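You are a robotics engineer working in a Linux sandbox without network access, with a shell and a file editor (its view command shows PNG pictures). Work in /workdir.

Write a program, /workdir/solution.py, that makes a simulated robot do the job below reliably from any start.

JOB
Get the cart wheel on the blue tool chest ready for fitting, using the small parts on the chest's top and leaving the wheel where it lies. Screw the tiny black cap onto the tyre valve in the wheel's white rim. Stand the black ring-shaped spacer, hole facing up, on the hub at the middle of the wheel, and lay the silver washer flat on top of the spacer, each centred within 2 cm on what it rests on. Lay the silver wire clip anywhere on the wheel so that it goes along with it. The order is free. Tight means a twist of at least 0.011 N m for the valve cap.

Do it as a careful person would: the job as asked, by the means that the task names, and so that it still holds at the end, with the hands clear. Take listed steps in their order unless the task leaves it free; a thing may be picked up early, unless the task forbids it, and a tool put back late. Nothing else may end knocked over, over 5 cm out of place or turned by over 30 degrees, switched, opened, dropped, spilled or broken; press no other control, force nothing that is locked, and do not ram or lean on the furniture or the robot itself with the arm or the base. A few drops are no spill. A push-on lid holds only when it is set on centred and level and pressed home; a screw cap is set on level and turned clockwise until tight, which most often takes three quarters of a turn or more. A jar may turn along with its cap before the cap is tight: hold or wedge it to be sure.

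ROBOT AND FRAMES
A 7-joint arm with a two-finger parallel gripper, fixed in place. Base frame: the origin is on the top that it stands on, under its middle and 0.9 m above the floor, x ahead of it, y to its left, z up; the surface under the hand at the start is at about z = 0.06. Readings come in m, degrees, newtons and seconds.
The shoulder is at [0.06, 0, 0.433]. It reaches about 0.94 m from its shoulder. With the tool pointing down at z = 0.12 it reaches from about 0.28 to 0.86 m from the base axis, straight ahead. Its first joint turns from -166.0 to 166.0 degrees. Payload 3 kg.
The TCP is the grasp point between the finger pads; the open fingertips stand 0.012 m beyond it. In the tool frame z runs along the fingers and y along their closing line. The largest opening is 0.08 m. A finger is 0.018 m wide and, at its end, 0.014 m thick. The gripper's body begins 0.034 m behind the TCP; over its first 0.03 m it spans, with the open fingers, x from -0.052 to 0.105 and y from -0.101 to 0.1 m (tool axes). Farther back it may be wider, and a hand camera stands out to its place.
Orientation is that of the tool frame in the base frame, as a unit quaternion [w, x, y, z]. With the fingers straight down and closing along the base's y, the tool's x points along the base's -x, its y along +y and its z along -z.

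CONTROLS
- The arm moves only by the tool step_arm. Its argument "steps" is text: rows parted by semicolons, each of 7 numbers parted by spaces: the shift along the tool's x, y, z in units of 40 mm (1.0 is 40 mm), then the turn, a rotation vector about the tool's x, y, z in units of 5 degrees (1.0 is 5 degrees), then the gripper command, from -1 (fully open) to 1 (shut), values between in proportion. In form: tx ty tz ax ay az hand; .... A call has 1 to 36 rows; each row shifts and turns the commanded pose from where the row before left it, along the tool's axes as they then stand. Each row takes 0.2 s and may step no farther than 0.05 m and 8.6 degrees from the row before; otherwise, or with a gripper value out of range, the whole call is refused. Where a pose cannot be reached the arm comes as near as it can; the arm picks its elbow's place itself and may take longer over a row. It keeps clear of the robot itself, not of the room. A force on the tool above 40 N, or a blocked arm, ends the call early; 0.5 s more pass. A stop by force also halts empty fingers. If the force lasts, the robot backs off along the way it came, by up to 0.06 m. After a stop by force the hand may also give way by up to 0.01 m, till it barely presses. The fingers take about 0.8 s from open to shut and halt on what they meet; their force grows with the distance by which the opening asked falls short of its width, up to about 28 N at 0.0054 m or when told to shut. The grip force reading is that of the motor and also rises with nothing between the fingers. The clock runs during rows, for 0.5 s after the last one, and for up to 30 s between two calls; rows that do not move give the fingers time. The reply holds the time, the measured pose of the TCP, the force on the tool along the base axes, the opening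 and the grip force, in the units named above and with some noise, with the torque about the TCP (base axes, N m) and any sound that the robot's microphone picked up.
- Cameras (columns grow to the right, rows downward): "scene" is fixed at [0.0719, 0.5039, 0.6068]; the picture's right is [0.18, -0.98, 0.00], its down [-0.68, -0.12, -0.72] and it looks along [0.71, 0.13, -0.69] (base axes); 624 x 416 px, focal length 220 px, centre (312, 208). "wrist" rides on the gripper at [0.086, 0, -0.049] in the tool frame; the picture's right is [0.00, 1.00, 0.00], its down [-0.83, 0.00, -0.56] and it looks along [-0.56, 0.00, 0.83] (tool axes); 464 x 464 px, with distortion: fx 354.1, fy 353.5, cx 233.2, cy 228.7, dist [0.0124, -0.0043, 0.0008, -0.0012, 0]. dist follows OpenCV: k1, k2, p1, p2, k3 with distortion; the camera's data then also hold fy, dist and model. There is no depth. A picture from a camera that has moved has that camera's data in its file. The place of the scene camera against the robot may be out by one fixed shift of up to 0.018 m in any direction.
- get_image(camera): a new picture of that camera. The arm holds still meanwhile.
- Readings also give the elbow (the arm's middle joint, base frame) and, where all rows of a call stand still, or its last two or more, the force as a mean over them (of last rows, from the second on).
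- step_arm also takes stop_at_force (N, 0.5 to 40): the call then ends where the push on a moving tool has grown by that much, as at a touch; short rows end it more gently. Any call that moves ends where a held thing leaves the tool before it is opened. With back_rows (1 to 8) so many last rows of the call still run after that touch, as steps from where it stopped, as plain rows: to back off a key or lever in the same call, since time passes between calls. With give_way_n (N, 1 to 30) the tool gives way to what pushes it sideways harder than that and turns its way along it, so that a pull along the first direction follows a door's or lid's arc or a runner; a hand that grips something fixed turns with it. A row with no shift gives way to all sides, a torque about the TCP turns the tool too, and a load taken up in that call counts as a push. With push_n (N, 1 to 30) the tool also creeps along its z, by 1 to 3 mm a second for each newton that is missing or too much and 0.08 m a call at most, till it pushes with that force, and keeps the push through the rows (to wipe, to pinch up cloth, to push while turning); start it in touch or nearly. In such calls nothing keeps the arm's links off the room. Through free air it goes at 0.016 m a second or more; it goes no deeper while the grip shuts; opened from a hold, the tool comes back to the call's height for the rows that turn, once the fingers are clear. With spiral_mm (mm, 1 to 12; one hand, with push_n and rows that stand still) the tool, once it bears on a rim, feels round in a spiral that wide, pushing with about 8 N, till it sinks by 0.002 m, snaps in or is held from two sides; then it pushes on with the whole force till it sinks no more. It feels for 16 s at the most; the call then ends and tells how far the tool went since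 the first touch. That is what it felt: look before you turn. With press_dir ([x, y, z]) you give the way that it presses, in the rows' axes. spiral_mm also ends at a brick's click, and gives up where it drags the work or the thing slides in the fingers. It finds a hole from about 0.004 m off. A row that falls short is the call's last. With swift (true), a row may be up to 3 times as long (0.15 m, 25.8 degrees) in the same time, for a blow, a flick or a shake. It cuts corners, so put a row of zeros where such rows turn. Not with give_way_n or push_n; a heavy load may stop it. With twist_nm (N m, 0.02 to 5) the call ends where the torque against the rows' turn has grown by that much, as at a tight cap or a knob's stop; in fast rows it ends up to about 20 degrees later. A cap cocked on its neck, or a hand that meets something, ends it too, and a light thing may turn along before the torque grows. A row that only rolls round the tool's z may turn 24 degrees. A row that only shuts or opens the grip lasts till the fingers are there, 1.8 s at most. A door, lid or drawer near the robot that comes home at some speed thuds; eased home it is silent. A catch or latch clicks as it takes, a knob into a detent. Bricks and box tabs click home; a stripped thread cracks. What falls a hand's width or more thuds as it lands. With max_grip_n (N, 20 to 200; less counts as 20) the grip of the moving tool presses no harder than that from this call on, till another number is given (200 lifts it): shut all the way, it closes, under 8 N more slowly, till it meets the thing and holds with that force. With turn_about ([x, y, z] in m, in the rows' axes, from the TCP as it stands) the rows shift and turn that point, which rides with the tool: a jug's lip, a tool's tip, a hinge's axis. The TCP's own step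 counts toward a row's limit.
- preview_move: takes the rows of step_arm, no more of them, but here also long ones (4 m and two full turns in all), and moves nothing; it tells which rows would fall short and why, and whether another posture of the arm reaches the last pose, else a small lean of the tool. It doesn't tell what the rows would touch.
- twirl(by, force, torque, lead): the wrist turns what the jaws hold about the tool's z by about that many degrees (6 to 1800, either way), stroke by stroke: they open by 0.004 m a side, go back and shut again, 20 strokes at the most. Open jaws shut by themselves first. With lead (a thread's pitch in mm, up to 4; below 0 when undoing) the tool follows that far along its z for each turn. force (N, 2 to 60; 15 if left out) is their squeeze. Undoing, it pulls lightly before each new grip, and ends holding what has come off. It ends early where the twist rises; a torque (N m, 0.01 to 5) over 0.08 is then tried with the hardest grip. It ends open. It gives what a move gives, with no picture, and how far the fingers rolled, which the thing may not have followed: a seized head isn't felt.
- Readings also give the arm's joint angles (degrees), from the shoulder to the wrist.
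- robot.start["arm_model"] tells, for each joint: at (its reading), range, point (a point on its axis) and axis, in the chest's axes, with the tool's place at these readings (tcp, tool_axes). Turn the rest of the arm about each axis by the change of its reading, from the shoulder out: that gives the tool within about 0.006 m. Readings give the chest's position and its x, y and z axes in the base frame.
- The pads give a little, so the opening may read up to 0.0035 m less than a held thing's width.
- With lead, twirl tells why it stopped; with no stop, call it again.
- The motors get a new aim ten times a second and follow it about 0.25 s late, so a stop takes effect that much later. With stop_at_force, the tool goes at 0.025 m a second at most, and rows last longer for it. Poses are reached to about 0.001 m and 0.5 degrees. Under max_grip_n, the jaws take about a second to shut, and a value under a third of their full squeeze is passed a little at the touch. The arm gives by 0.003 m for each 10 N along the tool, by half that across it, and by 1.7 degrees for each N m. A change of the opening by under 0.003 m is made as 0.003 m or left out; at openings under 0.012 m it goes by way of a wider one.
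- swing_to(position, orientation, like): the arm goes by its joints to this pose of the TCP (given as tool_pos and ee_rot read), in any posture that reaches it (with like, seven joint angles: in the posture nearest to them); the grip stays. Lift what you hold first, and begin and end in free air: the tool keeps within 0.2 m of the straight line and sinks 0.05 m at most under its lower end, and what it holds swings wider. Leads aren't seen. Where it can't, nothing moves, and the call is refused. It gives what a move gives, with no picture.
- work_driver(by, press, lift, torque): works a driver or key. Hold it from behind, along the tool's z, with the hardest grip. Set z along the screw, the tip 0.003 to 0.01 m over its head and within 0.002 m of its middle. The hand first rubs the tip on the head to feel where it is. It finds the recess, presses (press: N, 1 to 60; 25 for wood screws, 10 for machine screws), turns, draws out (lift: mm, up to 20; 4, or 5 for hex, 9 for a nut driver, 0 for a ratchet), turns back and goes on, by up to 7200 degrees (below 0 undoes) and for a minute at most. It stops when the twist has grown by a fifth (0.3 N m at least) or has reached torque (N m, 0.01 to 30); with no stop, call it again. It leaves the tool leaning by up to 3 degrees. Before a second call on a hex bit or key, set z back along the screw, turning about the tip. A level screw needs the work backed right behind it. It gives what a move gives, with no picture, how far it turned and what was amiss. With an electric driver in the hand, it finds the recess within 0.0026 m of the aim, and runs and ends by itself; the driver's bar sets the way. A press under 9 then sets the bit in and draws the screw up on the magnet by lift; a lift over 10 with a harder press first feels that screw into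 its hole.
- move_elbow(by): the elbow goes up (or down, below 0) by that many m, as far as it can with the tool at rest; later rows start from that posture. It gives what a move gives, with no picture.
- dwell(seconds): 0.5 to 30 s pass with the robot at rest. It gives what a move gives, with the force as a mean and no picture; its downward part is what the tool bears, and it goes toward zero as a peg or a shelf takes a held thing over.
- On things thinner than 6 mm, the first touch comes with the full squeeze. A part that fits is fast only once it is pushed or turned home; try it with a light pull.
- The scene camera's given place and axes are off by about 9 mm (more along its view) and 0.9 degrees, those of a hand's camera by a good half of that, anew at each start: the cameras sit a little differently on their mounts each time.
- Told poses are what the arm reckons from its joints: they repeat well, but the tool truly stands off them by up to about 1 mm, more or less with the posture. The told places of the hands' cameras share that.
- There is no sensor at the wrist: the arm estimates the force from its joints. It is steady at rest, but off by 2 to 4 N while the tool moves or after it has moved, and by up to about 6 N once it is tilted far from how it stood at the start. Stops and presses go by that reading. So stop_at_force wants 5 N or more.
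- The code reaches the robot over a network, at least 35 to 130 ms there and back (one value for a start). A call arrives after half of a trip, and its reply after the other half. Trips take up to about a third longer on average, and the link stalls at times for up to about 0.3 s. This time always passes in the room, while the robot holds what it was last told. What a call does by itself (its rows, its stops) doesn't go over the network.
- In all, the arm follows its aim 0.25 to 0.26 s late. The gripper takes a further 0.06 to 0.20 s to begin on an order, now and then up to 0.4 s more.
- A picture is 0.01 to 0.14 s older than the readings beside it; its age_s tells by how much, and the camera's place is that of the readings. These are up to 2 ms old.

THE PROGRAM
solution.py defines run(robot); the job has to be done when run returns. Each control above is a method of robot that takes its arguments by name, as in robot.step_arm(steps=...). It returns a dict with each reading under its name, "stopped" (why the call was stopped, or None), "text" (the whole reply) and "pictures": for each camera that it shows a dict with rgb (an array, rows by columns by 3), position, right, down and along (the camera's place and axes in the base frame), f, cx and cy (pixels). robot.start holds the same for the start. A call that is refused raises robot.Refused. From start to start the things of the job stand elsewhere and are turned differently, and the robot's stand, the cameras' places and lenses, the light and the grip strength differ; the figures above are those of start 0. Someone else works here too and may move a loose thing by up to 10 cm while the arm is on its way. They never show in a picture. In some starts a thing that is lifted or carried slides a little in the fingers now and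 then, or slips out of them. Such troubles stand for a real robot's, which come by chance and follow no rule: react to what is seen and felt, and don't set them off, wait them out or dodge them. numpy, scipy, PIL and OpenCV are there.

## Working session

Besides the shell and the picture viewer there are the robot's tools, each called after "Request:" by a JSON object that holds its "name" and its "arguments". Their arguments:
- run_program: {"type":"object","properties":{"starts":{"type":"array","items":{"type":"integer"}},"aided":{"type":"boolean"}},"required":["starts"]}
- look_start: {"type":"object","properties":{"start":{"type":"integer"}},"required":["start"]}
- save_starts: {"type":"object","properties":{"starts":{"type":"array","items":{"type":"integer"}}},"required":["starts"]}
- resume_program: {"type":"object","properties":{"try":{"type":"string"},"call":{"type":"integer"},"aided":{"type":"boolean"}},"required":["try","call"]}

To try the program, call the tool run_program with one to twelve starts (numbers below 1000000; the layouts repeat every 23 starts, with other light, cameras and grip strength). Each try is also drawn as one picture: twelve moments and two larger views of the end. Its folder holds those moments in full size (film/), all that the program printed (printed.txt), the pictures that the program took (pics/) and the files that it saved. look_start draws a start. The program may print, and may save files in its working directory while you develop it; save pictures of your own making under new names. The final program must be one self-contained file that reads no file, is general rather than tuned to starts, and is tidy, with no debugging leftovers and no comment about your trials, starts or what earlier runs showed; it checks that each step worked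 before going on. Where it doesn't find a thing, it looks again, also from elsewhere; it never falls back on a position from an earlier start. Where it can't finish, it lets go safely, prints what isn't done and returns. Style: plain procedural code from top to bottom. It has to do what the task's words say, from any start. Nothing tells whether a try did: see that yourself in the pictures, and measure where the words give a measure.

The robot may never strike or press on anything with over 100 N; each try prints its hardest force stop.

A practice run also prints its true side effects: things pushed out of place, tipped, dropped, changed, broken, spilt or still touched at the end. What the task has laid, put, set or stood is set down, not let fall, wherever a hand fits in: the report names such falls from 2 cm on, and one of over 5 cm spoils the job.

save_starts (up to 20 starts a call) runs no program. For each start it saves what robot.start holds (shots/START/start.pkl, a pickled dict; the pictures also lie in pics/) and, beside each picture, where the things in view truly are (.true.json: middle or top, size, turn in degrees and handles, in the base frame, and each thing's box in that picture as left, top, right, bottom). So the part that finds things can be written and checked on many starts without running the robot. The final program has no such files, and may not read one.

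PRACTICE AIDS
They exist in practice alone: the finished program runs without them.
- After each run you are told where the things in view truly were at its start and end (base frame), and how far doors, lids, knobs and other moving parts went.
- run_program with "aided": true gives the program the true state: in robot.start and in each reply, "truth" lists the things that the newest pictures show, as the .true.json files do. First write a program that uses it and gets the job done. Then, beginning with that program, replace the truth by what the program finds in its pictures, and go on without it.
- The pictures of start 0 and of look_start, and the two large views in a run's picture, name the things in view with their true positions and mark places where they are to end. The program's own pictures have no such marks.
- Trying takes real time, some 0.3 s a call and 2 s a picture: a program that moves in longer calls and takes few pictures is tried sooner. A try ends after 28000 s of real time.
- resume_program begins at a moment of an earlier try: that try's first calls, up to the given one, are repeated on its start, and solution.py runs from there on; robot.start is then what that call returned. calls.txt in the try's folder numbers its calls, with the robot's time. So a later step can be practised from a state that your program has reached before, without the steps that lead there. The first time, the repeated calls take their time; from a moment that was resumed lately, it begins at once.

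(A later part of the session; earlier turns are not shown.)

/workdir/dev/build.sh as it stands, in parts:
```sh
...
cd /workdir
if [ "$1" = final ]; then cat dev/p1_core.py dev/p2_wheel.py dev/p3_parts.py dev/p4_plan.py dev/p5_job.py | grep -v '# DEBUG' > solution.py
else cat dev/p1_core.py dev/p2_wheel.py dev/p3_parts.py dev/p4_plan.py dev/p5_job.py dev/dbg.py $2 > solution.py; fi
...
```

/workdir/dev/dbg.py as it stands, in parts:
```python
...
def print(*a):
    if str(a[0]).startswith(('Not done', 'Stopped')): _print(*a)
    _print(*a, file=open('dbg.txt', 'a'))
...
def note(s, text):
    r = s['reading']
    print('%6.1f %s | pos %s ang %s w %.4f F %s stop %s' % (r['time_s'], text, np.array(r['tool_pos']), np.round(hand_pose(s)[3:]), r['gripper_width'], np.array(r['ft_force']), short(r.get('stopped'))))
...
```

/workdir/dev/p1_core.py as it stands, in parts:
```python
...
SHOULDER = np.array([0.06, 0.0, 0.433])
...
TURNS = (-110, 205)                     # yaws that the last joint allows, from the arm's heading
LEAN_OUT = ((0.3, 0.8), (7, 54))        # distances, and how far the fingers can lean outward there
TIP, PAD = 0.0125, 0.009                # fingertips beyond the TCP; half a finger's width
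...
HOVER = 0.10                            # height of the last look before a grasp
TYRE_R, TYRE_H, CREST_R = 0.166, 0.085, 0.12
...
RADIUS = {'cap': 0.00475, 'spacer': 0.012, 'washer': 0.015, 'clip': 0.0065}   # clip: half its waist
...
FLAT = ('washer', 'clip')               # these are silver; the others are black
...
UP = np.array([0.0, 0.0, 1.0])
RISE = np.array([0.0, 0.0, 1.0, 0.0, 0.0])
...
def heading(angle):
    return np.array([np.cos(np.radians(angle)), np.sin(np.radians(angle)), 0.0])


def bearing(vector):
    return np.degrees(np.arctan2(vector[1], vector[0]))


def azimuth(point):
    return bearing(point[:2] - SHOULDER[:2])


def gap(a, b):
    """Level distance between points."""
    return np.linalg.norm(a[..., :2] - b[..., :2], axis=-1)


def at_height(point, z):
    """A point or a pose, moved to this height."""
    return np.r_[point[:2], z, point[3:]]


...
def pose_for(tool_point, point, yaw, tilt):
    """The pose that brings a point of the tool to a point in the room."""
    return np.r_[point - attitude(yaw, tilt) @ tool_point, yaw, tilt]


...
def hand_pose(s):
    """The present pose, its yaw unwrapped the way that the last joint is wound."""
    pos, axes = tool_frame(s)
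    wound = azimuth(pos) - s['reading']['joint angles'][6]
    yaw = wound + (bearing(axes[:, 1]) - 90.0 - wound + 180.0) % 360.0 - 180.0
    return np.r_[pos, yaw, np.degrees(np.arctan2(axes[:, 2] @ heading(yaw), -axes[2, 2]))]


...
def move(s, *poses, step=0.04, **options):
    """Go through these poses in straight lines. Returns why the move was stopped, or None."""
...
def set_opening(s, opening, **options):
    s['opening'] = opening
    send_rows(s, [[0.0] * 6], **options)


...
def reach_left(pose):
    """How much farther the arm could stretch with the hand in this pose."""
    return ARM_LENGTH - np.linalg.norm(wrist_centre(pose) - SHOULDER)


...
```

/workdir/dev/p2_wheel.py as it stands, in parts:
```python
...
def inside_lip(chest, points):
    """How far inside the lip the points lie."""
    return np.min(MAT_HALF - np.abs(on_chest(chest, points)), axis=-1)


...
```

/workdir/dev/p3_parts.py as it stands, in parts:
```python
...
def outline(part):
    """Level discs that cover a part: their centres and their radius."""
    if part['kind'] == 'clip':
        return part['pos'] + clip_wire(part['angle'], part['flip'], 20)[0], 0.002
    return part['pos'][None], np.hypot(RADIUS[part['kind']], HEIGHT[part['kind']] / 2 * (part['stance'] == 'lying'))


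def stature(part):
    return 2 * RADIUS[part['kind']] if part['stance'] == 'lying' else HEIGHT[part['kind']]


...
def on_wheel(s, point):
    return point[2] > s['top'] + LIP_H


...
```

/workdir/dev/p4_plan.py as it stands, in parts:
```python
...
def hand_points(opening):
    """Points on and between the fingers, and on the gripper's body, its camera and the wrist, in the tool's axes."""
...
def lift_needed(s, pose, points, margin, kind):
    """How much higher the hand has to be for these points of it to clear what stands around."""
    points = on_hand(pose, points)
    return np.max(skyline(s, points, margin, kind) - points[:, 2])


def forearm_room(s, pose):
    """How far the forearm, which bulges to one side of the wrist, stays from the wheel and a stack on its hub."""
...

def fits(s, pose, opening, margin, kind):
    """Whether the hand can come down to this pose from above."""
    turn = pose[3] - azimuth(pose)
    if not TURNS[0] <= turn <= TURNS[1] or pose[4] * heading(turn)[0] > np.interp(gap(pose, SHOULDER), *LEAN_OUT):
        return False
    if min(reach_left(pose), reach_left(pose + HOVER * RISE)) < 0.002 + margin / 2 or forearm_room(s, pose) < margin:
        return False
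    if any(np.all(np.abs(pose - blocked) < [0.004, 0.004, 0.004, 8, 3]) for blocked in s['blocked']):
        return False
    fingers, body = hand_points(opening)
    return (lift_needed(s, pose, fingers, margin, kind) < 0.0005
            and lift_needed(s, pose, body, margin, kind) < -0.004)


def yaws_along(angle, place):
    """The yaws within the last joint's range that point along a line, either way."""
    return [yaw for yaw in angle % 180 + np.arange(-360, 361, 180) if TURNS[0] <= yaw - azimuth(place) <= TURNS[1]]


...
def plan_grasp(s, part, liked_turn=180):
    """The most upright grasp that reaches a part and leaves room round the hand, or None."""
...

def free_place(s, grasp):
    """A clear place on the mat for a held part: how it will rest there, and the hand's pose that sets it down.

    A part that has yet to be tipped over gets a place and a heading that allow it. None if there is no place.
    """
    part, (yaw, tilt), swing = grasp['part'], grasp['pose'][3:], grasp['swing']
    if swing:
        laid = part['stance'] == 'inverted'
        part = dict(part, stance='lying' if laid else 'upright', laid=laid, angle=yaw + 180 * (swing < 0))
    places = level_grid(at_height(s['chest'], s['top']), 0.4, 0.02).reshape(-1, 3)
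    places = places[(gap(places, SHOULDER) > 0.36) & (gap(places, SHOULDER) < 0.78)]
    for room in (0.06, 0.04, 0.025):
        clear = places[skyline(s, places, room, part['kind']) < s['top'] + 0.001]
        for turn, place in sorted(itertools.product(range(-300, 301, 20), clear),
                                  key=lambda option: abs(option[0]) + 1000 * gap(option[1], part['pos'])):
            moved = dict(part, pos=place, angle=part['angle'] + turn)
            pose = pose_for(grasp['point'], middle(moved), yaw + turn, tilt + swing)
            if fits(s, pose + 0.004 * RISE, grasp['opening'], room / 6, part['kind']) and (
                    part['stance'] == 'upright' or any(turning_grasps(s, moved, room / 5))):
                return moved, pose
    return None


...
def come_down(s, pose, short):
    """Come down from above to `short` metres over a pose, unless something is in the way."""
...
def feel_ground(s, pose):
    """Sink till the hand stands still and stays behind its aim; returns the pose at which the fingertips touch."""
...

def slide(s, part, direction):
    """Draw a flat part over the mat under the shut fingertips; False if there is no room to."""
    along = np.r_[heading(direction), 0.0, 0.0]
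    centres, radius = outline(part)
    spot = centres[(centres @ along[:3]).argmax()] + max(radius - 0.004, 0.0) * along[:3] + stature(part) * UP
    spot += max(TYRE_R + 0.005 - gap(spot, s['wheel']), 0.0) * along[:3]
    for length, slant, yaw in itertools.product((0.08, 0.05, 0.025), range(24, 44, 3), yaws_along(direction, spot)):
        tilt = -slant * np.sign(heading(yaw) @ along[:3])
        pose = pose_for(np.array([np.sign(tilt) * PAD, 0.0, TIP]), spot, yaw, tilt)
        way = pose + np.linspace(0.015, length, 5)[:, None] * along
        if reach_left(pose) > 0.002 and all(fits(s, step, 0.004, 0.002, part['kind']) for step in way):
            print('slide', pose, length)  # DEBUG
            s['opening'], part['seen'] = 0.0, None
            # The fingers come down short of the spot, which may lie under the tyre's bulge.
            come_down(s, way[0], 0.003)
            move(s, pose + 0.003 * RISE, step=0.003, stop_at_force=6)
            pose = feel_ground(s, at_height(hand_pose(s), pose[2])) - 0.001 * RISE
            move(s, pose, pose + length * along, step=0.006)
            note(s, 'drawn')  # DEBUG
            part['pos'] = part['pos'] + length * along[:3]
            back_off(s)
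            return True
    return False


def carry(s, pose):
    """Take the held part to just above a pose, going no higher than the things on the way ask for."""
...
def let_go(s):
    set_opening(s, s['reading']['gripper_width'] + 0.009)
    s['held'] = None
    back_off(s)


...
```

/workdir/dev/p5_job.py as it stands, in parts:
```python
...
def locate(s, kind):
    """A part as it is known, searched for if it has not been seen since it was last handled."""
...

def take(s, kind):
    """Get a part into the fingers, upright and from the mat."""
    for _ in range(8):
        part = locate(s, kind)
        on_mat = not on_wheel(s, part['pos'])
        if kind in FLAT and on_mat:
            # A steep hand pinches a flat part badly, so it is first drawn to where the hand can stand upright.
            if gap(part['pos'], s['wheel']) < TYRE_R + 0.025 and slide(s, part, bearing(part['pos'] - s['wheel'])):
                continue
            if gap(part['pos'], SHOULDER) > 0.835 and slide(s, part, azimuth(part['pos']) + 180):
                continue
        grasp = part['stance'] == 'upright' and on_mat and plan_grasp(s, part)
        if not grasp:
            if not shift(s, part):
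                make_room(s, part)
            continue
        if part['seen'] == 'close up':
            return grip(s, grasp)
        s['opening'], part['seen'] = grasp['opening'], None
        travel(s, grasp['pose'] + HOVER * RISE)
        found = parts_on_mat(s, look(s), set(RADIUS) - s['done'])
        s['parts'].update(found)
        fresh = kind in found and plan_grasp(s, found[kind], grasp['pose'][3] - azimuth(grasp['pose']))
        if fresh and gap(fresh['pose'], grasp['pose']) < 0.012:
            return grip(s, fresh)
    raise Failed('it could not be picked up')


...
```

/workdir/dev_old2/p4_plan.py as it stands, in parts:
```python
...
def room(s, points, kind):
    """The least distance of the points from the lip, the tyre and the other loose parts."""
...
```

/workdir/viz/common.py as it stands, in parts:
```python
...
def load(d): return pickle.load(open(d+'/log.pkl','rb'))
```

```bash
cd /workdir && cat dev/dbg.py dev/x5.py dev/x9.py dev/x8.py dev/mkstate.py; cat viz/lg.sh; cat viz/ta.py; ls runs | tail -20
```

```text
import pickle, sys, traceback, copy
np.set_printoptions(precision=4, suppress=True, linewidth=200)
LOG = []
SHORT = {'valve cap': 'cap', 'wheel spacer': 'spacer', 'axle washer': 'washer', 'axle clip': 'clip', 'cart wheel': 'wheel'}
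_look = look
def look(s, tag=None):
    r = s['robot'].get_image(camera='wrist')
    class One:
        def get_image(self, camera): return r
    view = _look(dict(s, robot=One()))
    f = sys._getframe(1)
    while f.f_code.co_name in ('look_at', '<listcomp>', '<genexpr>'): f = f.f_back
    LOG.append(dict(tag=tag or f.f_code.co_name, pic=r['pictures']['wrist'], truth=r.get('truth', []),
                    reading={k: v for k, v in s['reading'].items() if k not in ('pictures', 'truth')},
                    state={k: copy.deepcopy(v) for k, v in s.items() if k not in ('robot', 'reading', 'scene', 'views', 'before', 'trouble')}))
    line = 'LOOK %d %s t=%.0f' % (len(LOG) - 1, LOG[-1]['tag'], s['reading']['time_s'])
    if s.get('held'):
        for t in r.get('truth', []):
            if SHORT.get(t['name']) == s['held']['part']['kind']:
                pos, axes = tool_frame(s)
                line += ' inhand %s want %s tilt %s' % ((1000 * axes.T @ (np.array(t['centre']) - pos)).round(1), (1000*s['held']['point']).round(1), t.get('tilt'))
    if LOG[-1]['tag'] in ('examine', 'review') and (len(LOG) < 2 or LOG[-2]['tag'] != LOG[-1]['tag'] or len(LOG) % 4 == 0 and LOG[-1]['tag'] == 'examine'):
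        line = line.replace('LOOK', 'SEEN') + ''.join(' %s%s/%d/%d' % (SHORT[t['name']], (1000 * (np.array(t['centre']) - [0, 0, 0.06])).round().astype(int), t['tilt'], t['yaw']) for t in r.get('truth', []) if SHORT.get(t['name']) in RADIUS)
    print(line)
    return view
_print = print
def print(*a):
    if str(a[0]).startswith(('Not done', 'Stopped')): _print(*a)
    _print(*a, file=open('dbg.txt', 'a'))
def short(t): return t and t.split(';')[0].replace('the force on the tool changed by as much as was asked', 'touch').replace('stopped in ', '')[:70]
def note(s, text):
    r = s['reading']
    print('%6.1f %s | pos %s ang %s w %.4f F %s stop %s' % (r['time_s'], text, np.array(r['tool_pos']), np.round(hand_pose(s)[3:]), r['gripper_width'], np.array(r['ft_force']), short(r.get('stopped'))))
_command = command
def command(s, name, **arguments):
    r = _command(s, name, **arguments)
    extra = {k: v for k, v in r.items() if k not in s['robot'].start and k not in ('stopped', 'text', 'pictures', 'truth')}
    if r['stopped'] or 'heard' in extra: print('  %.1f %s STOP %s %s' % (r['time_s'], name, short(r['stopped']), {k: v for k, v in extra.items() if k in ('heard', 'fingers rolled') or 'went' in k}))
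    return r
_run = run
def run(robot):
    try:
        _run(robot)
    except Exception:
        print(traceback.format_exc()); _print('EXCEPTION', traceback.format_exc().splitlines()[-1])
    finally:
        pickle.dump(LOG, open('log.pkl', 'wb'))


# fault injection: the fingers open part way along the first carry of each part to the wheel
INJECT = dict(cap=1.0, spacer=1.0, washer=0.7, clip=0.5)
DROP = []
_carry, _send_rows = carry, send_rows
def carry(s, pose):
    global rng
    if 'rng' not in globals(): rng = np.random.default_rng(int(abs(s['mount'][0]) * 1e7))
    if sys._getframe(1).f_code.co_name == 'bring_to_wheel' and rng.random() < INJECT.pop(s['held']['part']['kind'], 0):
        DROP.append(rng.uniform(0.1, 1.0))
    _carry(s, pose)
def send_rows(s, rows, **options):
    if not DROP: return _send_rows(s, rows, **options)
    k = int(DROP.pop() * len(rows)) - 1
    print('INJECT at row', k, 'of', len(rows))
    s['opening'] = s['held']['width'] + 0.01
    steps = '; '.join(' '.join('%.5f' % v for v in [*row, 1.0 if i < k else 1.0 - s['opening'] / 0.04]) for i, row in enumerate(rows))
    return command(s, 'step_arm', steps=steps, **options)


# fault injection: the fingers open part way along the first carry of each part to the wheel
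INJECT = dict(cap=0.9, spacer=0.7, washer=1.0, clip=1.0)
DROP = []
_carry, _send_rows = carry, send_rows
def carry(s, pose):
    global rng
    if 'rng' not in globals(): rng = np.random.default_rng(int(abs(s['mount'][0]) * 1e7))
    if sys._getframe(1).f_code.co_name == 'bring_to_wheel' and rng.random() < INJECT.pop(s['held']['part']['kind'], 0):
        fs = np.linspace(0, 1, 100); rs = gap(np.linspace(hand_pose(s), pose, 100), s['wheel'])
        DROP.append(max(0.12, fs[np.argmax(rs < rng.uniform(0.15, 0.21))]))
    _carry(s, pose)
def send_rows(s, rows, **options):
    if not DROP: return _send_rows(s, rows, **options)
    k = int(DROP.pop() * len(rows)) - 1
    print('INJECT at row', k, 'of', len(rows))
    s['opening'] = s['held']['width'] + 0.01
    steps = '; '.join(' '.join('%.5f' % v for v in [*row, 1.0 if i < k else 1.0 - s['opening'] / 0.04]) for i, row in enumerate(rows))
    return command(s, 'step_arm', steps=steps, **options)

def _run(robot):
    s = dict(STATE, robot=robot, reading=robot.start, aim=None, trouble={}, before=None, blocked=[])
    do_steps(s)
    print('done', s['done'], s['trouble'])
import pickle,sys,numpy as np
L=pickle.load(open(sys.argv[1]+'/log.pkl','rb'))
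st=L[int(sys.argv[2])]['state']
print('\n\nSTATE = pickle.loads(bytes.fromhex(%r))'%pickle.dumps(st).hex())
#!/bin/sh
# lg.sh RUN start...   condensed log
r=$1; shift
for k in "$@"; do echo == $k; grep -v 'LOOK\|STOP row [0-9]*: touch\|^  File\|^    \S\|^ *[~^]*$' runs/${r}_start$k/dbg.txt | sed "s/'kind': //; s/'stance': //; s/'flip': 1, //; s/'score': 1, //; s/array//; s/ stop None//; s/ F \[[^]]*\]//; s/np.float64//g; s/\(touch -\?0\.[0-9]\{4\}\)[0-9e-]*/\1/" | cut -c1-${W:-150}; done
exec(open('viz/common.py').read()); exec(open('dev/p4_plan.py').read())
import json
S=pickle.load(open('viz/states.pkl','rb'))
for d in glob.glob('runs/02[3-9]_*'):
    k=int(d.split('start')[1])%23
    if k not in S:
        L=[l['state'] for l in load(d) if 'chest' in l['state'] and len(l['state'].get('parts',{}))==4]
        if L: S[k]=L[0]
pickle.dump(S,open('viz/states.pkl','wb'))
for k,s in sorted(S.items()):
    s=dict(s,parts=dict(s['parts']),blocked=[],capped=False); out=[]
    for kind in ('cap','spacer','washer','clip'):
        g=plan_grasp(s,s['parts'][kind]); p=s['parts'].pop(kind)
        out.append('%s d%.3f '%(kind,gap(p['pos'],SHOULDER))+(g and 't%d y%d o%.0f'%(g['pose'][4],g['pose'][3]-azimuth(g['pose']),500*(g['opening']-g['width'])) or 'NONE'))
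    print(k,' | '.join(out))
026_start85
026_start88
026_start90
026_start92
026_start93
026_start94
026_start97
026_start99
027_start112
028_start99
029_start88
030_start88
031_start117
031_start118
031_start119
031_start122
031_start125
031_start126
031_start129
031_start135
```

```bash
cd /workdir && grep -h 'wheel check' runs/02[4-9]_*/dbg.txt runs/03*/dbg.txt | awk '{printf "%s/%s %.2f\n",$3,$4,$3/($4+0.001)}' | sort -k2 -n | head -20; grep -n -B6 -A3 'wheel has moved' runs/031_start118/dbg.txt | cut -c1-200; for k in 126 129 117; do echo == $k; grep -n 'FAILED\|examined\|shift\|slide\|INJECT\|SEEN' runs/031_start$k/dbg.txt | cut -c1-210 | head -24; done
```

```text
11/35 0.31
28/44 0.64
22/30 0.73
18/24 0.75
21/28 0.75
19/25 0.76
28/35 0.80
25/31 0.81
34/42 0.81
32/39 0.82
33/40 0.82
36/44 0.82
29/35 0.83
27/32 0.84
36/43 0.84
28/33 0.85
43/50 0.86
26/30 0.87
39/45 0.87
40/46 0.87
228-feel 0.0 0.0003 -1.3
229-feel 0.0015 -0.0004 1.4
230-feel 0.003 -0.0004 6.5
231- 965.8 gripped | pos [0.5546 0.4675 0.0746] ang [205.  22.] w 0.0464 F [-1.1 -0.9  1.8] stop None
232-LOOK 130 bring_to_wheel t=968 inhand [8.4 0.  3.4] want [ 6.8  0.  12. ] tilt 90
233-wheel check 11 35
234: 967.6 FAILED clip the wheel has moved | pos [0.4978 0.398  0.1673] ang [230.  22.] w 0.0464 F [-1.1 -0.7 -1.2] stop None
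235-  971.9 step_arm STOP row 9: touch {}
236- 971.9 touch -0.0005 | pos [0.5804 0.4752 0.0745] ang [205.  22.] w 0.0464 F [-1.6 -0.5  0.1] stop row 9: touch
237-SEEN 131 review t=982 spacer[421 307  94]/0/145 washer[422 308 106]/0/147 clip[586 478   8]/90/-68 cap[406 357  72]/0/-131
== 126
12:SEEN 11 review t=35 spacer[627 549  11]/0/159 washer[666 512   1]/0/42 clip[707 405   1]/90/135
20:INJECT at row 4 of 10
21:  69.0 FAILED cap it is not in the fingers | pos [0.4237 0.3319 0.1551] ang [231.  -0.] w 0.0190 F [-0.5  2.  -1.4] stop None
22:SEEN 16 review t=76 spacer[627 549  11]/0/159 washer[666 512   1]/0/42 clip[707 405   1]/90/135
29:SEEN 21 examine t=104 spacer[627 549  11]/0/159 washer[666 512   1]/0/42 clip[707 405   1]/90/135 cap[514 413   5]/90/124
31:SEEN 23 examine t=112 spacer[627 549  11]/0/159 washer[666 512   1]/0/42 clip[707 405   1]/90/135
33:examined [519. 416.   0.] [('cap', 0.42), ('spacer', 0.17), ('washer', 0.16), ('clip', 0.29)] cap lying [513.8 413.4   5.3] 33
34: 116.8 FAILED cap there is no room to grip it | pos [0.5177 0.4177 0.1891] ang [-48.  -5.] w 0.0801 F [-0.7  1.  -0.9] stop None
35:SEEN 25 review t=161 spacer[627 549  11]/0/159 washer[666 512   1]/0/42 clip[707 405   1]/90/135
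42:SEEN 30 examine t=188 spacer[627 549  11]/0/159 washer[666 512   1]/0/42 clip[707 405   1]/90/135 cap[514 413   5]/90/124
43:SEEN 31 examine t=192 spacer[627 549  11]/0/159 washer[666 512   1]/0/42 clip[707 405   1]/90/135 cap[514 413   5]/90/124
46:examined [517. 416.   0.] [('cap', 0.44), ('spacer', 0.14), ('washer', 0.16), ('clip', 0.3)] cap lying [514.  413.4   5.3] 33
47: 201.3 FAILED cap there is no room to grip it | pos [0.5164 0.417  0.1884] ang [-48.  -5.] w 0.0801 F [-0.2 -0.5  0.9] stop None
48:SEEN 34 review t=246 spacer[627 549  11]/0/159 washer[666 512   1]/0/42 clip[707 405   1]/90/135
55:SEEN 39 examine t=273 spacer[627 549  11]/0/159 washer[666 512   1]/0/42 clip[707 405   1]/90/135 cap[514 413   5]/90/124
59:examined [517. 415.   0.] [('cap', 0.42), ('spacer', 0.18), ('washer', 0.15), ('clip', 0.29)] cap lying [514.  413.4   5.3] 33
60: 285.6 FAILED cap there is no room to grip it | pos [0.5157 0.4158 0.1886] ang [-48.  -5.] w 0.0801 F [-0.2 -1.  -1.4] stop None
61:SEEN 43 review t=330 spacer[627 549  11]/0/159 washer[666 512   1]/0/42 clip[707 405   1]/90/135
73:SEEN 49 review t=376 spacer[402 286  94]/0/157 washer[666 512   1]/0/42 clip[707 405   1]/90/135
84:INJECT at row 5 of 13
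85: 412.8 FAILED washer it is not in the fingers | pos [0.4013 0.2853 0.1835] ang [220.  -4.] w 0.0406 F [ 0.4  0.9 -1.2] stop None
86:SEEN 54 review t=421 spacer[402 286  94]/0/157 washer[562 420   1]/0/42 clip[707 405   1]/90/135
93:SEEN 59 examine t=449 spacer[402 286  94]/0/157 washer[562 420   1]/0/42 clip[707 405   1]/90/135 cap[514 413   5]/90/124
97:examined [565. 422.   0.] [('cap', 0.26), ('washer', 0.87), ('clip', 0.23)] washer upright [561.8 420.2   1.6] -7.0
== 129
12:SEEN 11 review t=38 spacer[ 616 -527   11]/0/-14 washer[ 472 -574    1]/0/43 clip[ 440 -672    1]/90/45 cap[ 601 -474    6]/0/45
20:INJECT at row 5 of 11
21:  71.0 FAILED cap it is not in the fingers | pos [ 0.3273 -0.3807  0.1573] ang [139.   0.] w 0.0190 F [ 0.6 -0.3 -1. ] stop None
22:SEEN 16 review t=79 spacer[ 616 -527   11]/0/-14 washer[ 472 -574    1]/0/43 clip[ 440 -672    1]/90/45 cap[ 432 -472    6]/180/68
29:SEEN 21 examine t=105 spacer[ 616 -527   11]/0/-14 washer[ 472 -574    1]/0/43 clip[ 440 -672    1]/90/45 cap[ 432 -472    6]/180/68
31:SEEN 23 examine t=114 spacer[ 616 -527   11]/0/-14 washer[ 472 -574    1]/0/43 clip[ 440 -672    1]/90/45 cap[ 432 -472    6]/180/68
33:examined [ 451. -333.    0.] [('spacer', 0.07), ('cap', 0.09), ('clip', 0.1), ('washer', 0.07)] cap upright [ 447.1 -339.4    6.6] -7.0
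36:SEEN 27 examine t=137 spacer[ 616 -527   11]/0/-14 washer[ 472 -574    1]/0/43 clip[ 440 -672    1]/90/45 cap[ 432 -472    6]/180/68
38:examined [ 421. -324.    0.] [('spacer', 0.09), ('cap', 0.11), ('clip', 0.13), ('washer', 0.08)] cap lying [ 423.6 -317.6    5.3] 122
42:SEEN 31 examine t=159 spacer[ 616 -527   11]/0/-14 washer[ 472 -574    1]/0/43 clip[ 440 -672    1]/90/45 cap[ 432 -472    6]/180/68
44:examined [ 281. -402.   82.] [('cap', 0.24)] cap lying [ 279.2 -397.3   87.3] 162
46:SEEN 34 examine t=178 spacer[ 616 -527   11]/0/-14 washer[ 472 -574    1]/0/43 clip[ 440 -672    1]/90/45 cap[ 432 -472    6]/180/68
47:SEEN 35 examine t=182 spacer[ 616 -527   11]/0/-14 washer[ 472 -574    1]/0/43 clip[ 440 -672    1]/90/45 cap[ 432 -472    6]/180/68
50:examined [ 433. -471.    0.] [('spacer', 0.13), ('cap', 0.62), ('clip', 0.18), ('washer', 0.17)] cap inverted [ 430.6 -471.6    6.6] -7.0
51: 190.0 FAILED cap there is no room to grip it | pos [ 0.4343 -0.4703  0.1893] ang [-142.   -5.] w 0.0799 F [-2.1  0.8 -0.5] stop None
52:SEEN 38 review t=233 spacer[ 616 -527   11]/0/-14 washer[ 472 -574    1]/0/43 clip[ 440 -672    1]/90/45 cap[ 432 -472    6]/180/68
59:SEEN 43 examine t=257 spacer[ 616 -527   11]/0/-14 washer[ 472 -574    1]/0/43 clip[ 440 -672    1]/90/45 cap[ 432 -472    6]/180/68
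63:examined [ 430. -471.    0.] [('spacer', 0.13), ('cap', 0.65), ('clip', 0.19), ('washer', 0.17)] cap inverted [ 431.1 -471.4    6.6] -7.0
64: 268.9 FAILED cap there is no room to grip it | pos [ 0.4306 -0.4698  0.1883] ang [-142.   -5.] w 0.0799 F [-2.8 -0.7 -2.2] stop None
65:SEEN 47 review t=312 spacer[ 616 -527   11]/0/-14 washer[ 472 -574    1]/0/43 clip[ 440 -672    1]/90/45 cap[ 432 -472    6]/180/68
72:SEEN 52 examine t=336 spacer[ 616 -527   11]/0/-14 washer[ 472 -574    1]/0/43 clip[ 440 -672    1]/90/45 cap[ 432 -472    6]/180/68
75:SEEN 55 examine t=348 spacer[ 616 -527   11]/0/-14 washer[ 472 -574    1]/0/43 clip[ 440 -672    1]/90/45 cap[ 432 -472    6]/180/68
76:examined [ 429. -471.    0.] [('spacer', 0.11), ('cap', 0.63), ('clip', 0.19), ('washer', 0.18)] cap inverted [ 431.3 -471.1    6.6] -7.0
77: 347.7 FAILED cap there is no room to grip it | pos [ 0.43   -0.4697  0.1891] ang [-142.   -5.] w 0.0799 F [-1.3  0.4  0. ] stop None
== 117
12:SEEN 11 review t=35 spacer[523 711  11]/0/43 washer[677 591   1]/0/53 clip[671 441   1]/90/135
20:INJECT at row 2 of 9
21:  69.2 FAILED cap it is not in the fingers | pos [0.4018 0.3904 0.1554] ang [235.  -0.] w 0.0200 F [ 0.2  0.1 -0.5] stop None
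22:SEEN 16 review t=76 spacer[523 711  11]/0/43 washer[677 591   1]/0/53 clip[671 441   1]/90/135
29:SEEN 21 examine t=100 spacer[523 711  11]/0/43 washer[677 591   1]/0/53 clip[671 441   1]/90/135 cap[473 566   6]/180/73
31:SEEN 23 examine t=109 spacer[523 711  11]/0/43 washer[677 591   1]/0/53 clip[671 441   1]/90/135 cap[473 566   6]/180/73
33:examined [471. 565.   0.] [('spacer', 0.08), ('clip', 0.07), ('cap', 0.58), ('washer', 0.06)] cap inverted [473.  565.4   6.9] -7.0
34:shift cap [  0.4698   0.5712   0.0762 118.8583 -42.    ] 70 [-0.0014  0.      0.0113] 0.0095 -> [  0.7181   0.4024   0.075  -61.1417  28.    ]
41:SEEN 26 examine t=159 spacer[523 711  11]/0/43 washer[677 591   1]/0/53 clip[671 441   1]/90/135 cap[721 403   5]/90/-151
42:SEEN 27 examine t=164 spacer[523 711  11]/0/43 washer[677 591   1]/0/53 clip[671 441   1]/90/135 cap[721 403   5]/90/-151
45:examined [725. 397.   0.] [('spacer', 0.1), ('clip', 0.11), ('cap', 0.38), ('washer', 0.07)] cap lying [720.5 402.7   5.6] 120
46:shift cap [  0.7205   0.4027   0.0734 120.       0.    ] 0 [-0.      0.      0.0078] 0.0095 -> [  0.5012   0.6367   0.0734 120.       0.    ]
53:SEEN 31 examine t=212 spacer[523 711  11]/0/43 washer[677 591   1]/0/53 clip[671 441   1]/90/135 cap[501 636   5]/90/-150
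57:examined [500. 637.   0.] [('spacer', 0.08), ('clip', 0.09), ('cap', 0.33), ('washer', 0.07)] cap lying [501.2 636.7   5.6] 123
58:shift cap [  0.5035   0.6331   0.0762 123.      30.    ] -78 [0.0016 0.     0.0113] 0.0095 -> [  0.5122   0.6195   0.0733 163.     -48.    ]
66:SEEN 36 examine t=258 spacer[523 711  11]/0/43 washer[677 591   1]/0/53 clip[671 441   1]/90/135 cap[518 618   6]/0/-167
69:SEEN 39 examine t=272 spacer[523 711  11]/0/43 washer[677 591   1]/0/53 clip[671 441   1]/90/135 cap[518 618   6]/0/-167
70:examined [521. 619.   0.] [('spacer', 0.06), ('clip', 0.07), ('cap', 0.4), ('washer', 0.06)] cap upright [518.2 617.7   6.9] -7.0
84:SEEN 41 review t=457 spacer[523 711  11]/0/43 washer[677 591   1]/0/53 clip[671 441   1]/90/135 cap[401 390  72]/0/-169
92:INJECT at row 6 of 14
93: 492.5 FAILED spacer it is not in the fingers | pos [0.4364 0.3518 0.1764] ang [237. -22.] w 0.0342 F [ 0.3  0.6 -0.2] stop None
94:SEEN 46 review t=500 spacer[520 561  11]/180/123 washer[677 591   1]/0/53 clip[671 441   1]/90/135 cap[401 390  72]/0/-169
101:SEEN 51 examine t=524 spacer[520 561  11]/180/123 washer[677 591   1]/0/53 clip[671 441   1]/90/135
105:examined [522. 556.   0.] [('spacer', 0.65), ('clip', 0.1), ('washer', 0.11)] spacer upright [520.2 560.7  11.9] -7.0
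```

```bash
cd /workdir && cat viz/tp.py | head -60; cat viz/common.py; head -30 runs/031_start126/calls.txt; ls runs/031_start126
```

```text
exec(open('viz/common.py').read()); exec(open('dev/p4_plan.py').read())
import os
if not os.path.exists('viz/states.pkl'):
    S={}
    for d in sorted(glob.glob('runs/01[3468]_*')+glob.glob('runs/020_*')):
        if not os.path.exists(d+'/log.pkl'): continue
        L=[l['state'] for l in load(d) if 'chest' in l['state'] and len(l['state'].get('parts',{}))==4]
        if L: S[int(d.split('start')[1])%23]=L[0]
    pickle.dump(S,open('viz/states.pkl','wb'))
S=pickle.load(open('viz/states.pkl','rb')); print(sorted(S))
rng=np.random.default_rng(int(sys.argv[2])); stats=defaultdict(list)
for k,s0 in list(S.items())[int(sys.argv[3])::2]:
  for rep in range(int(sys.argv[1])):
    for kind,stance in (('cap','lying'),('cap','inverted'),('spacer','lying')):
      for where in ('mat','tyre','dish'):
        s=dict(s0,parts=dict(s0['parts']),capped=kind!='cap',blocked=[]); p0=s['parts'].pop(kind)['pos']
        if kind=='spacer': s['parts'].pop('cap')
        while True:
            side=bearing(p0-s['wheel'])+rng.normal(0,20)
            r=rng.uniform(.2,gap(p0,s['wheel'])+.03) if where=='mat' else rng.uniform(.168,.185) if where=='tyre' else min(rng.uniform(.017+RADIUS[kind],.09-RADIUS[kind]),.075-RADIUS[kind])
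            pos=s['wheel']+r*heading(side if where!='dish' else rng.uniform(0,360))+.047*UP*(where=='dish')
            if skyline(s,pos[None],RADIUS[kind]*(where!='tyre'),kind)[0]<pos[2]+.001 and inside_lip(s['chest'],pos)>RADIUS[kind]: break
        part=dict(kind=kind,pos=pos,stance=stance,angle=rng.uniform(0,360),flip=1); hist=''; t=time.time()
        for n in range(6):
            if part['stance']=='upright': hist+='U' if plan_grasp(s,part) else 'x'; break
            for g in itertools.chain(turning_grasps(s,part),[0]):
                g=g or plan_grasp(s,part); pl=g and free_place(s,g)
                if pl: break
                if g: hist+='!'
            if not pl: hist+='X'; break
            hist+='t' if g['swing'] else 'm' if g['width']<=2*RADIUS[kind]+1e-6 else 'w'; part=pl[0]
        stats[kind,stance,where].append(hist)
        if 'U' not in hist or '!' in hist: print(k,kind,stance,where,'r %.3f'%r,'d %.2f'%gap(pos,SHOULDER),hist,'%.0fs'%(time.time()-t))
import collections
for k,v in stats.items(): print(k,dict(collections.Counter(v)))
for f in ('p1_core','p2_wheel','p3_parts'): exec(open(f'dev/{f}.py').read())
import pickle, glob, sys, time
from collections import defaultdict
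sys.path.insert(0,'viz'); from mont import montage
np.set_printoptions(precision=4, suppress=True, linewidth=160)
NAME={'valve cap':'cap','wheel spacer':'spacer','axle washer':'washer','axle clip':'clip','cart wheel':'wheel'}
def view_of(l,**over):
    class R:
        def get_image(self,camera): return {'pictures':{'wrist':l['pic']}}
    s=dict(l['state'],robot=R(),reading=l['reading']); s.setdefault('mount',np.zeros(6)); s.update(over); return s,look(s)
def load(d): return pickle.load(open(d+'/log.pkl','rb'))
1 3.5 s step_arm
2 3.6 s get_image
3 5.0 s step_arm
4 5.1 s get_image
5 8.5 s step_arm
6 8.6 s get_image
7 11.4 s step_arm
8 11.5 s get_image
9 15.5 s step_arm
10 15.6 s get_image
11 19.6 s step_arm
12 19.7 s get_image
13 21.1 s step_arm
14 21.2 s get_image
15 24.3 s step_arm
16 24.4 s get_image
17 26.2 s step_arm
18 26.3 s get_image
19 28.4 s step_arm
20 28.5 s get_image
21 30.1 s step_arm
22 30.2 s get_image
23 34.9 s step_arm
24 35.0 s get_image
25 39.0 s step_arm
26 39.0 s get_image
27 43.1 s step_arm
28 43.1 s get_image
29 47.1 s step_arm
30 47.2 s get_image
calls.txt
dbg.txt
film
film.png
log.pkl
pics
printed.txt
solution.py
```

```bash
cd /workdir && rm -rf dev_old5 && cp -r dev dev_old5 && python - <<'EOF'
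import re
p=open('dev/p4_plan.py').read()

old=p[p.index('def fits(s, pose'):p.index('def yaws_along')]
new='''def arm_fits(s, pose, margin, kind):
    """Whether the arm reaches this pose, and it and the gripper's body have room there."""
    turn = pose[3] - azimuth(pose)
    if not TURNS[0] <= turn <= TURNS[1] or pose[4] * heading(turn)[0] > np.interp(gap(pose, SHOULDER), *LEAN_OUT):
        return False
    if min(reach_left(pose), reach_left(pose + HOVER * RISE)) < 0.002 + margin / 2 or forearm_room(s, pose) < margin:
        return False
    if any(np.all(np.abs(pose - blocked) < [0.004, 0.004, 0.004, 8, 3]) for blocked in s['blocked']):
        return False
    return lift_needed(s, pose, hand_points(0.0)[1], margin, kind) < -0.004


def fits(s, pose, opening, margin, kind):
    """Whether the hand can come down to this pose from above."""
    return arm_fits(s, pose, margin, kind) and lift_needed(s, pose, hand_points(opening)[0], margin, kind) < 0.0005


'''
p=p.replace(old,new)

old=p[p.index('def slide(s, part'):p.index('def carry(s, pose')]
new='''def slide(s, part, direction):
    """Draw a part over the mat, a flat one under the fingertips and a round one between them; False without room."""
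    plan = plan_slide(s, part, direction)
    if not plan:
        return False
    pose, along, length, s['opening'] = plan
    print('slide', part['kind'], pose, length, gap(part['pos'], s['wheel']))  # DEBUG
    part['seen'] = None
    # The fingers come down short of the part, which may lie under the tyre's bulge.
    come_down(s, pose + 0.015 * along, 0.003)
    move(s, pose + 0.003 * RISE, step=0.003, stop_at_force=6)
    pose = feel_ground(s, at_height(hand_pose(s), pose[2])) + (-0.001 if part['kind'] in FLAT else 0.001) * RISE
    move(s, pose)
    set_opening(s, 0.0, max_grip_n=20)
    move(s, pose + length * along, step=0.006)
    note(s, 'drawn')  # DEBUG
    part['pos'] = part['pos'] + length * along[:3]
    let_go(s)
    return True


'''
p=p.replace(old,new)

old='def free_place(s, grasp):'
new='''def plan_slide(s, part, direction):
    """How to draw a part this way: the hand's pose on it, the way as a change of pose, its length and the opening."""
    kind, along = part['kind'], np.r_[heading(direction), 0.0, 0.0]
    centres, radius = outline(part)
    foremost = centres[(centres @ along[:3]).argmax()] + stature(part) * (kind in FLAT) * UP
    offsets = radius - np.array([0.008, 0.004, 0.002]) if kind in FLAT else np.array([0.006, 0.009, 0.011])
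    opening = 0.0 if kind in FLAT else 2 * radius + 0.01
    for offset, length, slant in itertools.product(offsets, (0.08, 0.05, 0.025), (*range(24, 46, 3), 18, 12)):
        spot = foremost + offset * along[:3]
        spot += max(TYRE_R + 0.005 - gap(spot, s['wheel']), 0.0) * along[:3]
        for yaw in yaws_along(direction, spot):
            tilt = -slant * np.sign(heading(yaw) @ along[:3])
            pose = pose_for(np.array([np.sign(tilt) * PAD, 0.0, TIP]), spot, yaw, tilt)
            way = pose + np.linspace(0.015, length, 5)[:, None] * along
            if arm_fits(s, pose, 0.002, kind) and all(fits(s, step, opening + 0.004, 0.002, kind) for step in way):
                return pose, along, length, opening
    return None


def free_place(s, grasp):'''
p=p.replace(old,new)
open('dev/p4_plan.py','w').write(p)
EOF
cat > viz/ts.py <<'EOF'
exec(open('viz/common.py').read()); exec(open('dev/p4_plan.py').read())
import collections
S=pickle.load(open('viz/states.pkl','rb'))
rng=np.random.default_rng(int(sys.argv[1])); stats=defaultdict(list)
for k,s0 in sorted(S.items()):
  for rep in range(2):
    for kind,stance,r0 in (('cap','lying',.164),('cap','inverted',.164),('spacer','lying',.174),('spacer','upright',.175),('washer','upright',.16),('clip','upright',.165)):
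        s=dict(s0,parts=dict(s0['parts']),capped=kind!='cap',blocked=[]); p0=s['parts'][kind]['pos']; old=s['parts'][kind]
        order=['cap','spacer','washer','clip']
        for o in order[:order.index(kind)+1]: s['parts'].pop(o)
        for _ in range(100):
            side=bearing(p0-s['wheel'])+rng.normal(0,10); r=rng.uniform(r0,.191)
            pos=s['wheel']+r*heading(side)
            if inside_lip(s['chest'],pos)>RADIUS[kind]: break
        part=dict(kind=kind,pos=pos,stance=stance,angle=rng.uniform(0,360) if kind!='clip' else side+90+rng.normal(0,30),flip=1); t=time.time()
        pl=plan_slide(s,part,side)
        stats[kind,stance].append('none' if not pl else '%d/%d'%(pl[0][4],1000*pl[2]))
        if not pl: print(k,kind,stance,'r %.3f side-az %d d %.2f'%(r,(side-azimuth(pos)+180)%360-180,gap(pos,SHOULDER)), 'grasp', bool(plan_grasp(s,part)))
for k,v in stats.items(): print(k,dict(collections.Counter(v)))
EOF
time python viz/ts.py 1
```

```text
0 cap inverted r 0.172 side-az 25 d 0.66 grasp True
0 spacer upright r 0.187 side-az 29 d 0.66 grasp True
0 clip upright r 0.168 side-az 3 d 0.68 grasp False
0 cap lying r 0.171 side-az 29 d 0.65 grasp False
0 spacer lying r 0.186 side-az 7 d 0.69 grasp True
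0 washer upright r 0.164 side-az 18 d 0.66 grasp False
0 clip upright r 0.181 side-az -3 d 0.69 grasp True
2 cap lying r 0.175 side-az 26 d 0.67 grasp True
2 cap inverted r 0.182 side-az 30 d 0.67 grasp True
2 spacer lying r 0.189 side-az 13 d 0.70 grasp True
2 spacer upright r 0.187 side-az 30 d 0.67 grasp True
2 washer upright r 0.162 side-az -7 d 0.68 grasp False
2 cap lying r 0.169 side-az 33 d 0.65 grasp False
2 cap inverted r 0.171 side-az 28 d 0.66 grasp False
2 spacer lying r 0.185 side-az 8 d 0.70 grasp True
2 spacer upright r 0.185 side-az 14 d 0.69 grasp True
2 washer upright r 0.180 side-az 7 d 0.69 grasp True
2 clip upright r 0.179 side-az -8 d 0.69 grasp True
5 cap lying r 0.176 side-az 11 d 0.67 grasp True
5 cap inverted r 0.164 side-az 24 d 0.64 grasp False
5 spacer lying r 0.188 side-az 38 d 0.63 grasp True
5 spacer upright r 0.185 side-az 11 d 0.68 grasp True
5 washer upright r 0.161 side-az 6 d 0.66 grasp False
5 clip upright r 0.177 side-az -8 d 0.67 grasp True
5 cap lying r 0.179 side-az 8 d 0.68 grasp True
5 spacer upright r 0.179 side-az 12 d 0.67 grasp True
5 clip upright r 0.181 side-az -11 d 0.67 grasp True
6 cap lying r 0.182 side-az 14 d 0.64 grasp True
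7 cap lying r 0.168 side-az 47 d 0.64 grasp False
7 cap inverted r 0.166 side-az 47 d 0.64 grasp False
7 spacer lying r 0.182 side-az 36 d 0.67 grasp True
7 washer upright r 0.163 side-az 27 d 0.68 grasp False
7 clip upright r 0.174 side-az -1 d 0.71 grasp False
7 cap lying r 0.173 side-az 44 d 0.65 grasp True
7 cap inverted r 0.166 side-az 40 d 0.65 grasp False
7 spacer lying r 0.176 side-az 20 d 0.70 grasp True
7 spacer upright r 0.176 side-az 34 d 0.67 grasp True
7 washer upright r 0.161 side-az 8 d 0.70 grasp False
7 clip upright r 0.189 side-az -4 d 0.73 grasp False
12 cap lying r 0.179 side-az 31 d 0.66 grasp True
12 cap inverted r 0.167 side-az 25 d 0.66 grasp False
12 spacer lying r 0.183 side-az 4 d 0.70 grasp True
12 spacer upright r 0.186 side-az 5 d 0.70 grasp True
12 washer upright r 0.188 side-az -10 d 0.70 grasp True
12 clip upright r 0.169 side-az -7 d 0.69 grasp False
12 cap lying r 0.184 side-az 25 d 0.68 grasp True
12 spacer lying r 0.177 side-az 5 d 0.69 grasp True
12 spacer upright r 0.180 side-az 4 d 0.70 grasp True
12 washer upright r 0.182 side-az -5 d 0.70 grasp True
14 washer upright r 0.161 side-az 4 d 0.62 grasp False
16 cap inverted r 0.165 side-az 0 d 0.63 grasp False
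17 cap inverted r 0.178 side-az 25 d 0.56 grasp True
17 cap lying r 0.180 side-az 30 d 0.55 grasp True
20 spacer lying r 0.190 side-az 28 d 0.62 grasp True
20 spacer upright r 0.189 side-az 29 d 0.62 grasp True
21 spacer lying r 0.191 side-az 22 d 0.63 grasp True
21 spacer upright r 0.191 side-az 21 d 0.63 grasp True
21 spacer upright r 0.190 side-az 19 d 0.63 grasp True
22 cap inverted r 0.187 side-az 21 d 0.69 grasp True
22 spacer lying r 0.184 side-az 19 d 0.69 grasp True
22 spacer upright r 0.176 side-az 8 d 0.70 grasp True
22 washer upright r 0.175 side-az -6 d 0.70 grasp False
22 cap lying r 0.176 side-az 32 d 0.66 grasp True
22 cap inverted r 0.184 side-az 13 d 0.70 grasp True
22 spacer lying r 0.176 side-az 10 d 0.69 grasp True
22 spacer upright r 0.178 side-az 11 d 0.69 grasp True
22 washer upright r 0.181 side-az 3 d 0.70 grasp True
22 clip upright r 0.178 side-az -13 d 0.69 grasp True
('cap', 'lying') {'-30/50': 1, 'none': 12, '-36/50': 1, '-39/50': 4, '30/25': 3, '24/50': 3, '-39/80': 3, '27/50': 1, '-33/50': 1, '-30/25': 1, '-39/25': 4, '24/25': 1, '-36/25': 1, '30/50': 1, '-36/80': 4, '-33/80': 4, '27/25': 1}
('cap', 'inverted') {'none': 11, '-33/25': 2, '24/80': 3, '-33/50': 1, '30/50': 2, '-36/25': 4, '24/25': 2, '-30/25': 1, '-39/25': 4, '-30/80': 2, '-36/80': 4, '-39/80': 2, '-39/50': 3, '-36/50': 1, '-33/80': 2, '27/80': 1, '-30/50': 1}
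('spacer', 'lying') {'24/25': 4, 'none': 12, '27/80': 1, '30/50': 1, '27/25': 3, '24/80': 5, '24/50': 6, '-33/25': 1, '30/25': 1, '-30/80': 3, '-36/25': 2, '27/50': 1, '-36/80': 1, '-33/80': 2, '30/80': 1, '-36/50': 1, '-33/50': 1}
('spacer', 'upright') {'none': 13, '27/25': 3, '24/80': 5, '24/25': 4, '27/80': 1, '-36/25': 2, '-36/50': 2, '-36/80': 2, '-33/80': 3, '-33/50': 2, '24/50': 2, '27/50': 5, '-30/80': 2}
('washer', 'upright') {'18/25': 1, 'none': 11, '24/80': 4, '24/25': 2, '27/50': 3, '30/80': 2, '27/80': 2, '27/25': 2, '33/25': 2, '24/50': 7, '-39/25': 2, '30/25': 2, '18/50': 2, '-39/80': 2, '-36/50': 1, '-39/50': 1}
('clip', 'upright') {'none': 9, '33/80': 2, '-36/80': 1, '24/25': 4, '24/50': 5, '33/25': 2, '24/80': 5, '-36/50': 3, '30/50': 1, '27/25': 1, '27/50': 3, '18/25': 2, '30/25': 2, '30/80': 2, '27/80': 2, '18/50': 1, '-36/25': 1}
real	7m36.381s
user	7m35.583s
sys	0m0.099s
```

```bash
cd /workdir && python - <<'EOF'
p=open('dev/p5_job.py').read()
old=p[p.index('def take(s, kind):'):p.index("        grasp = part['stance'] == 'upright' and on_mat and plan_grasp(s, part)")]
new='''def draw_clear(s, part):
    """Slide a part out of a place where the hand would have to be steep or askew to grip it; False if it stays."""
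    outward = bearing(part['pos'] - s['wheel'])
    broadside = abs(heading(part['angle'] - outward)[1]) * (part['kind'] == 'clip')
    if gap(part['pos'], s['wheel']) < TYRE_R + 0.025 + 0.075 * broadside:
        return slide(s, part, outward)
    return part['kind'] in FLAT and gap(part['pos'], SHOULDER) > 0.835 and slide(s, part, azimuth(part['pos']) + 180)


def take(s, kind):
    """Get a part into the fingers, upright and from the mat."""
    for _ in range(8):
        part = locate(s, kind)
        on_mat = not on_wheel(s, part['pos'])
        if on_mat and draw_clear(s, part):
            continue
'''
p=p.replace(old,new)
open('dev/p5_job.py','w').write(p)
EOF
cat > /tmp/q.py <<'EOF'
exec(open('viz/common.py').read()); exec(open('dev/p4_plan.py').read())
S=pickle.load(open('viz/states.pkl','rb'))
for k,s in sorted(S.items()):
    p=s['parts']['clip']; o=bearing(p['pos']-s['wheel'])
    print(k,' '.join('%s r%.3f d%.3f'%(n[:2],gap(q['pos'],s['wheel']),gap(q['pos'],SHOULDER)) for n,q in sorted(s['parts'].items())),'need %.3f'%(TYRE_R+.025+.075*abs(heading(p['angle']-o)[1])),'wheel d %.2f'%gap(s['wheel'],SHOULDER))
EOF
python /tmp/q.py; grep -n 'LOOK\|SEEN' runs/031_start126/dbg.txt | sed -n 14,26p | cut -c1-100; awk '$2>60 && $2<125' runs/031_start126/calls.txt | tr '\n' ';'
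```

```text
0 ca r0.330 d0.773 cl r0.302 d0.809 sp r0.305 d0.773 wa r0.308 d0.797 need 0.208 wheel d 0.51
1 ca r0.241 d0.652 cl r0.298 d0.707 sp r0.366 d0.783 wa r0.358 d0.787 need 0.233 wheel d 0.43
2 ca r0.251 d0.730 cl r0.246 d0.750 sp r0.368 d0.848 wa r0.337 d0.854 need 0.222 wheel d 0.52
3 ca r0.298 d0.731 cl r0.280 d0.751 sp r0.319 d0.792 wa r0.287 d0.753 need 0.214 wheel d 0.48
4 ca r0.269 d0.713 cl r0.327 d0.675 sp r0.314 d0.751 wa r0.350 d0.754 need 0.230 wheel d 0.45
5 ca r0.295 d0.773 cl r0.323 d0.809 sp r0.245 d0.730 wa r0.318 d0.816 need 0.223 wheel d 0.50
6 ca r0.274 d0.723 cl r0.313 d0.760 sp r0.297 d0.757 wa r0.276 d0.741 need 0.227 wheel d 0.47
7 ca r0.276 d0.723 cl r0.223 d0.761 sp r0.262 d0.729 wa r0.329 d0.841 need 0.210 wheel d 0.54
8 ca r0.357 d0.722 cl r0.316 d0.759 sp r0.343 d0.754 wa r0.314 d0.750 need 0.202 wheel d 0.44
9 ca r0.312 d0.723 cl r0.292 d0.760 sp r0.358 d0.762 wa r0.282 d0.732 need 0.212 wheel d 0.47
10 ca r0.228 d0.652 cl r0.252 d0.707 sp r0.340 d0.780 wa r0.289 d0.752 need 0.231 wheel d 0.47
11 ca r0.300 d0.723 cl r0.326 d0.761 sp r0.346 d0.789 wa r0.348 d0.794 need 0.222 wheel d 0.45
12 ca r0.251 d0.731 cl r0.246 d0.751 sp r0.314 d0.831 wa r0.296 d0.812 need 0.223 wheel d 0.52
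13 ca r0.325 d0.653 cl r0.289 d0.707 sp r0.299 d0.664 wa r0.311 d0.700 need 0.206 wheel d 0.42
14 ca r0.331 d0.721 cl r0.315 d0.770 sp r0.360 d0.767 wa r0.262 d0.708 need 0.210 wheel d 0.45
15 ca r0.347 d0.652 cl r0.297 d0.706 sp r0.310 d0.677 wa r0.344 d0.756 need 0.201 wheel d 0.42
16 ca r0.280 d0.722 cl r0.307 d0.760 sp r0.356 d0.799 wa r0.274 d0.739 need 0.224 wheel d 0.47
17 ca r0.310 d0.652 cl r0.298 d0.707 sp r0.279 d0.656 wa r0.280 d0.685 need 0.213 wheel d 0.41
18 ca r0.284 d0.656 cl r0.322 d0.692 sp r0.336 d0.722 wa r0.260 d0.647 need 0.226 wheel d 0.39
19 ca r0.314 d0.723 cl r0.291 d0.760 sp r0.290 d0.734 wa r0.352 d0.812 need 0.211 wheel d 0.47
20 ca r0.294 d0.668 cl r0.276 d0.737 sp r0.323 d0.750 wa r0.228 d0.670 need 0.214 wheel d 0.46
21 ca r0.281 d0.652 cl r0.251 d0.707 sp r0.368 d0.798 wa r0.226 d0.670 need 0.214 wheel d 0.46
22 ca r0.250 d0.722 cl r0.246 d0.760 sp r0.335 d0.853 wa r0.285 d0.805 need 0.223 wheel d 0.52
14:LOOK 13 review t=43
15:LOOK 14 review t=47
18:LOOK 15 take t=57
22:SEEN 16 review t=76 spacer[627 549  11]/0/159 washer[666 512   1]/0/42 clip[707 405   1]/90/135
23:LOOK 17 review t=80
24:LOOK 18 review t=84
25:LOOK 19 review t=88
28:LOOK 20 likely_places t=99
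29:SEEN 21 examine t=104 spacer[627 549  11]/0/159 washer[666 512   1]/0/42 clip[707 405   1]/90/135
30:LOOK 22 examine t=108
31:SEEN 23 examine t=112 spacer[627 549  11]/0/159 washer[666 512   1]/0/42 clip[707 405   1]/90/135
32:LOOK 24 examine t=117
35:SEEN 25 review t=161 spacer[627 549  11]/0/159 washer[666 512   1]/0/42 clip[707 405   1]/90/135
35 63.4 s step_arm;36 65.0 s step_arm;37 66.4 s step_arm;38 69.0 s step_arm;39 69.8 s step_arm;40 71.0 s step_arm;41 72.2 s step_arm;42 74.7 s swing_to;43 76.2 s step_arm;44 76.3 s get_image;45 80.3 s step_arm;46 80.4 s get_image;47 84.4 s step_arm;48 84.5 s get_image;49 88.5 s step_arm;50 88.6 s get_image;51 96.5 s step_arm;52 98.7 s step_arm;53 98.8 s get_image;54 99.9 s step_arm;55 101.9 s swing_to;56 103.8 s step_arm;57 103.9 s get_image;58 108.2 s step_arm;59 108.2 s get_image;60 112.5 s step_arm;61 112.5 s get_image;62 116.8 s step_arm;63 117.0 s get_image;
```

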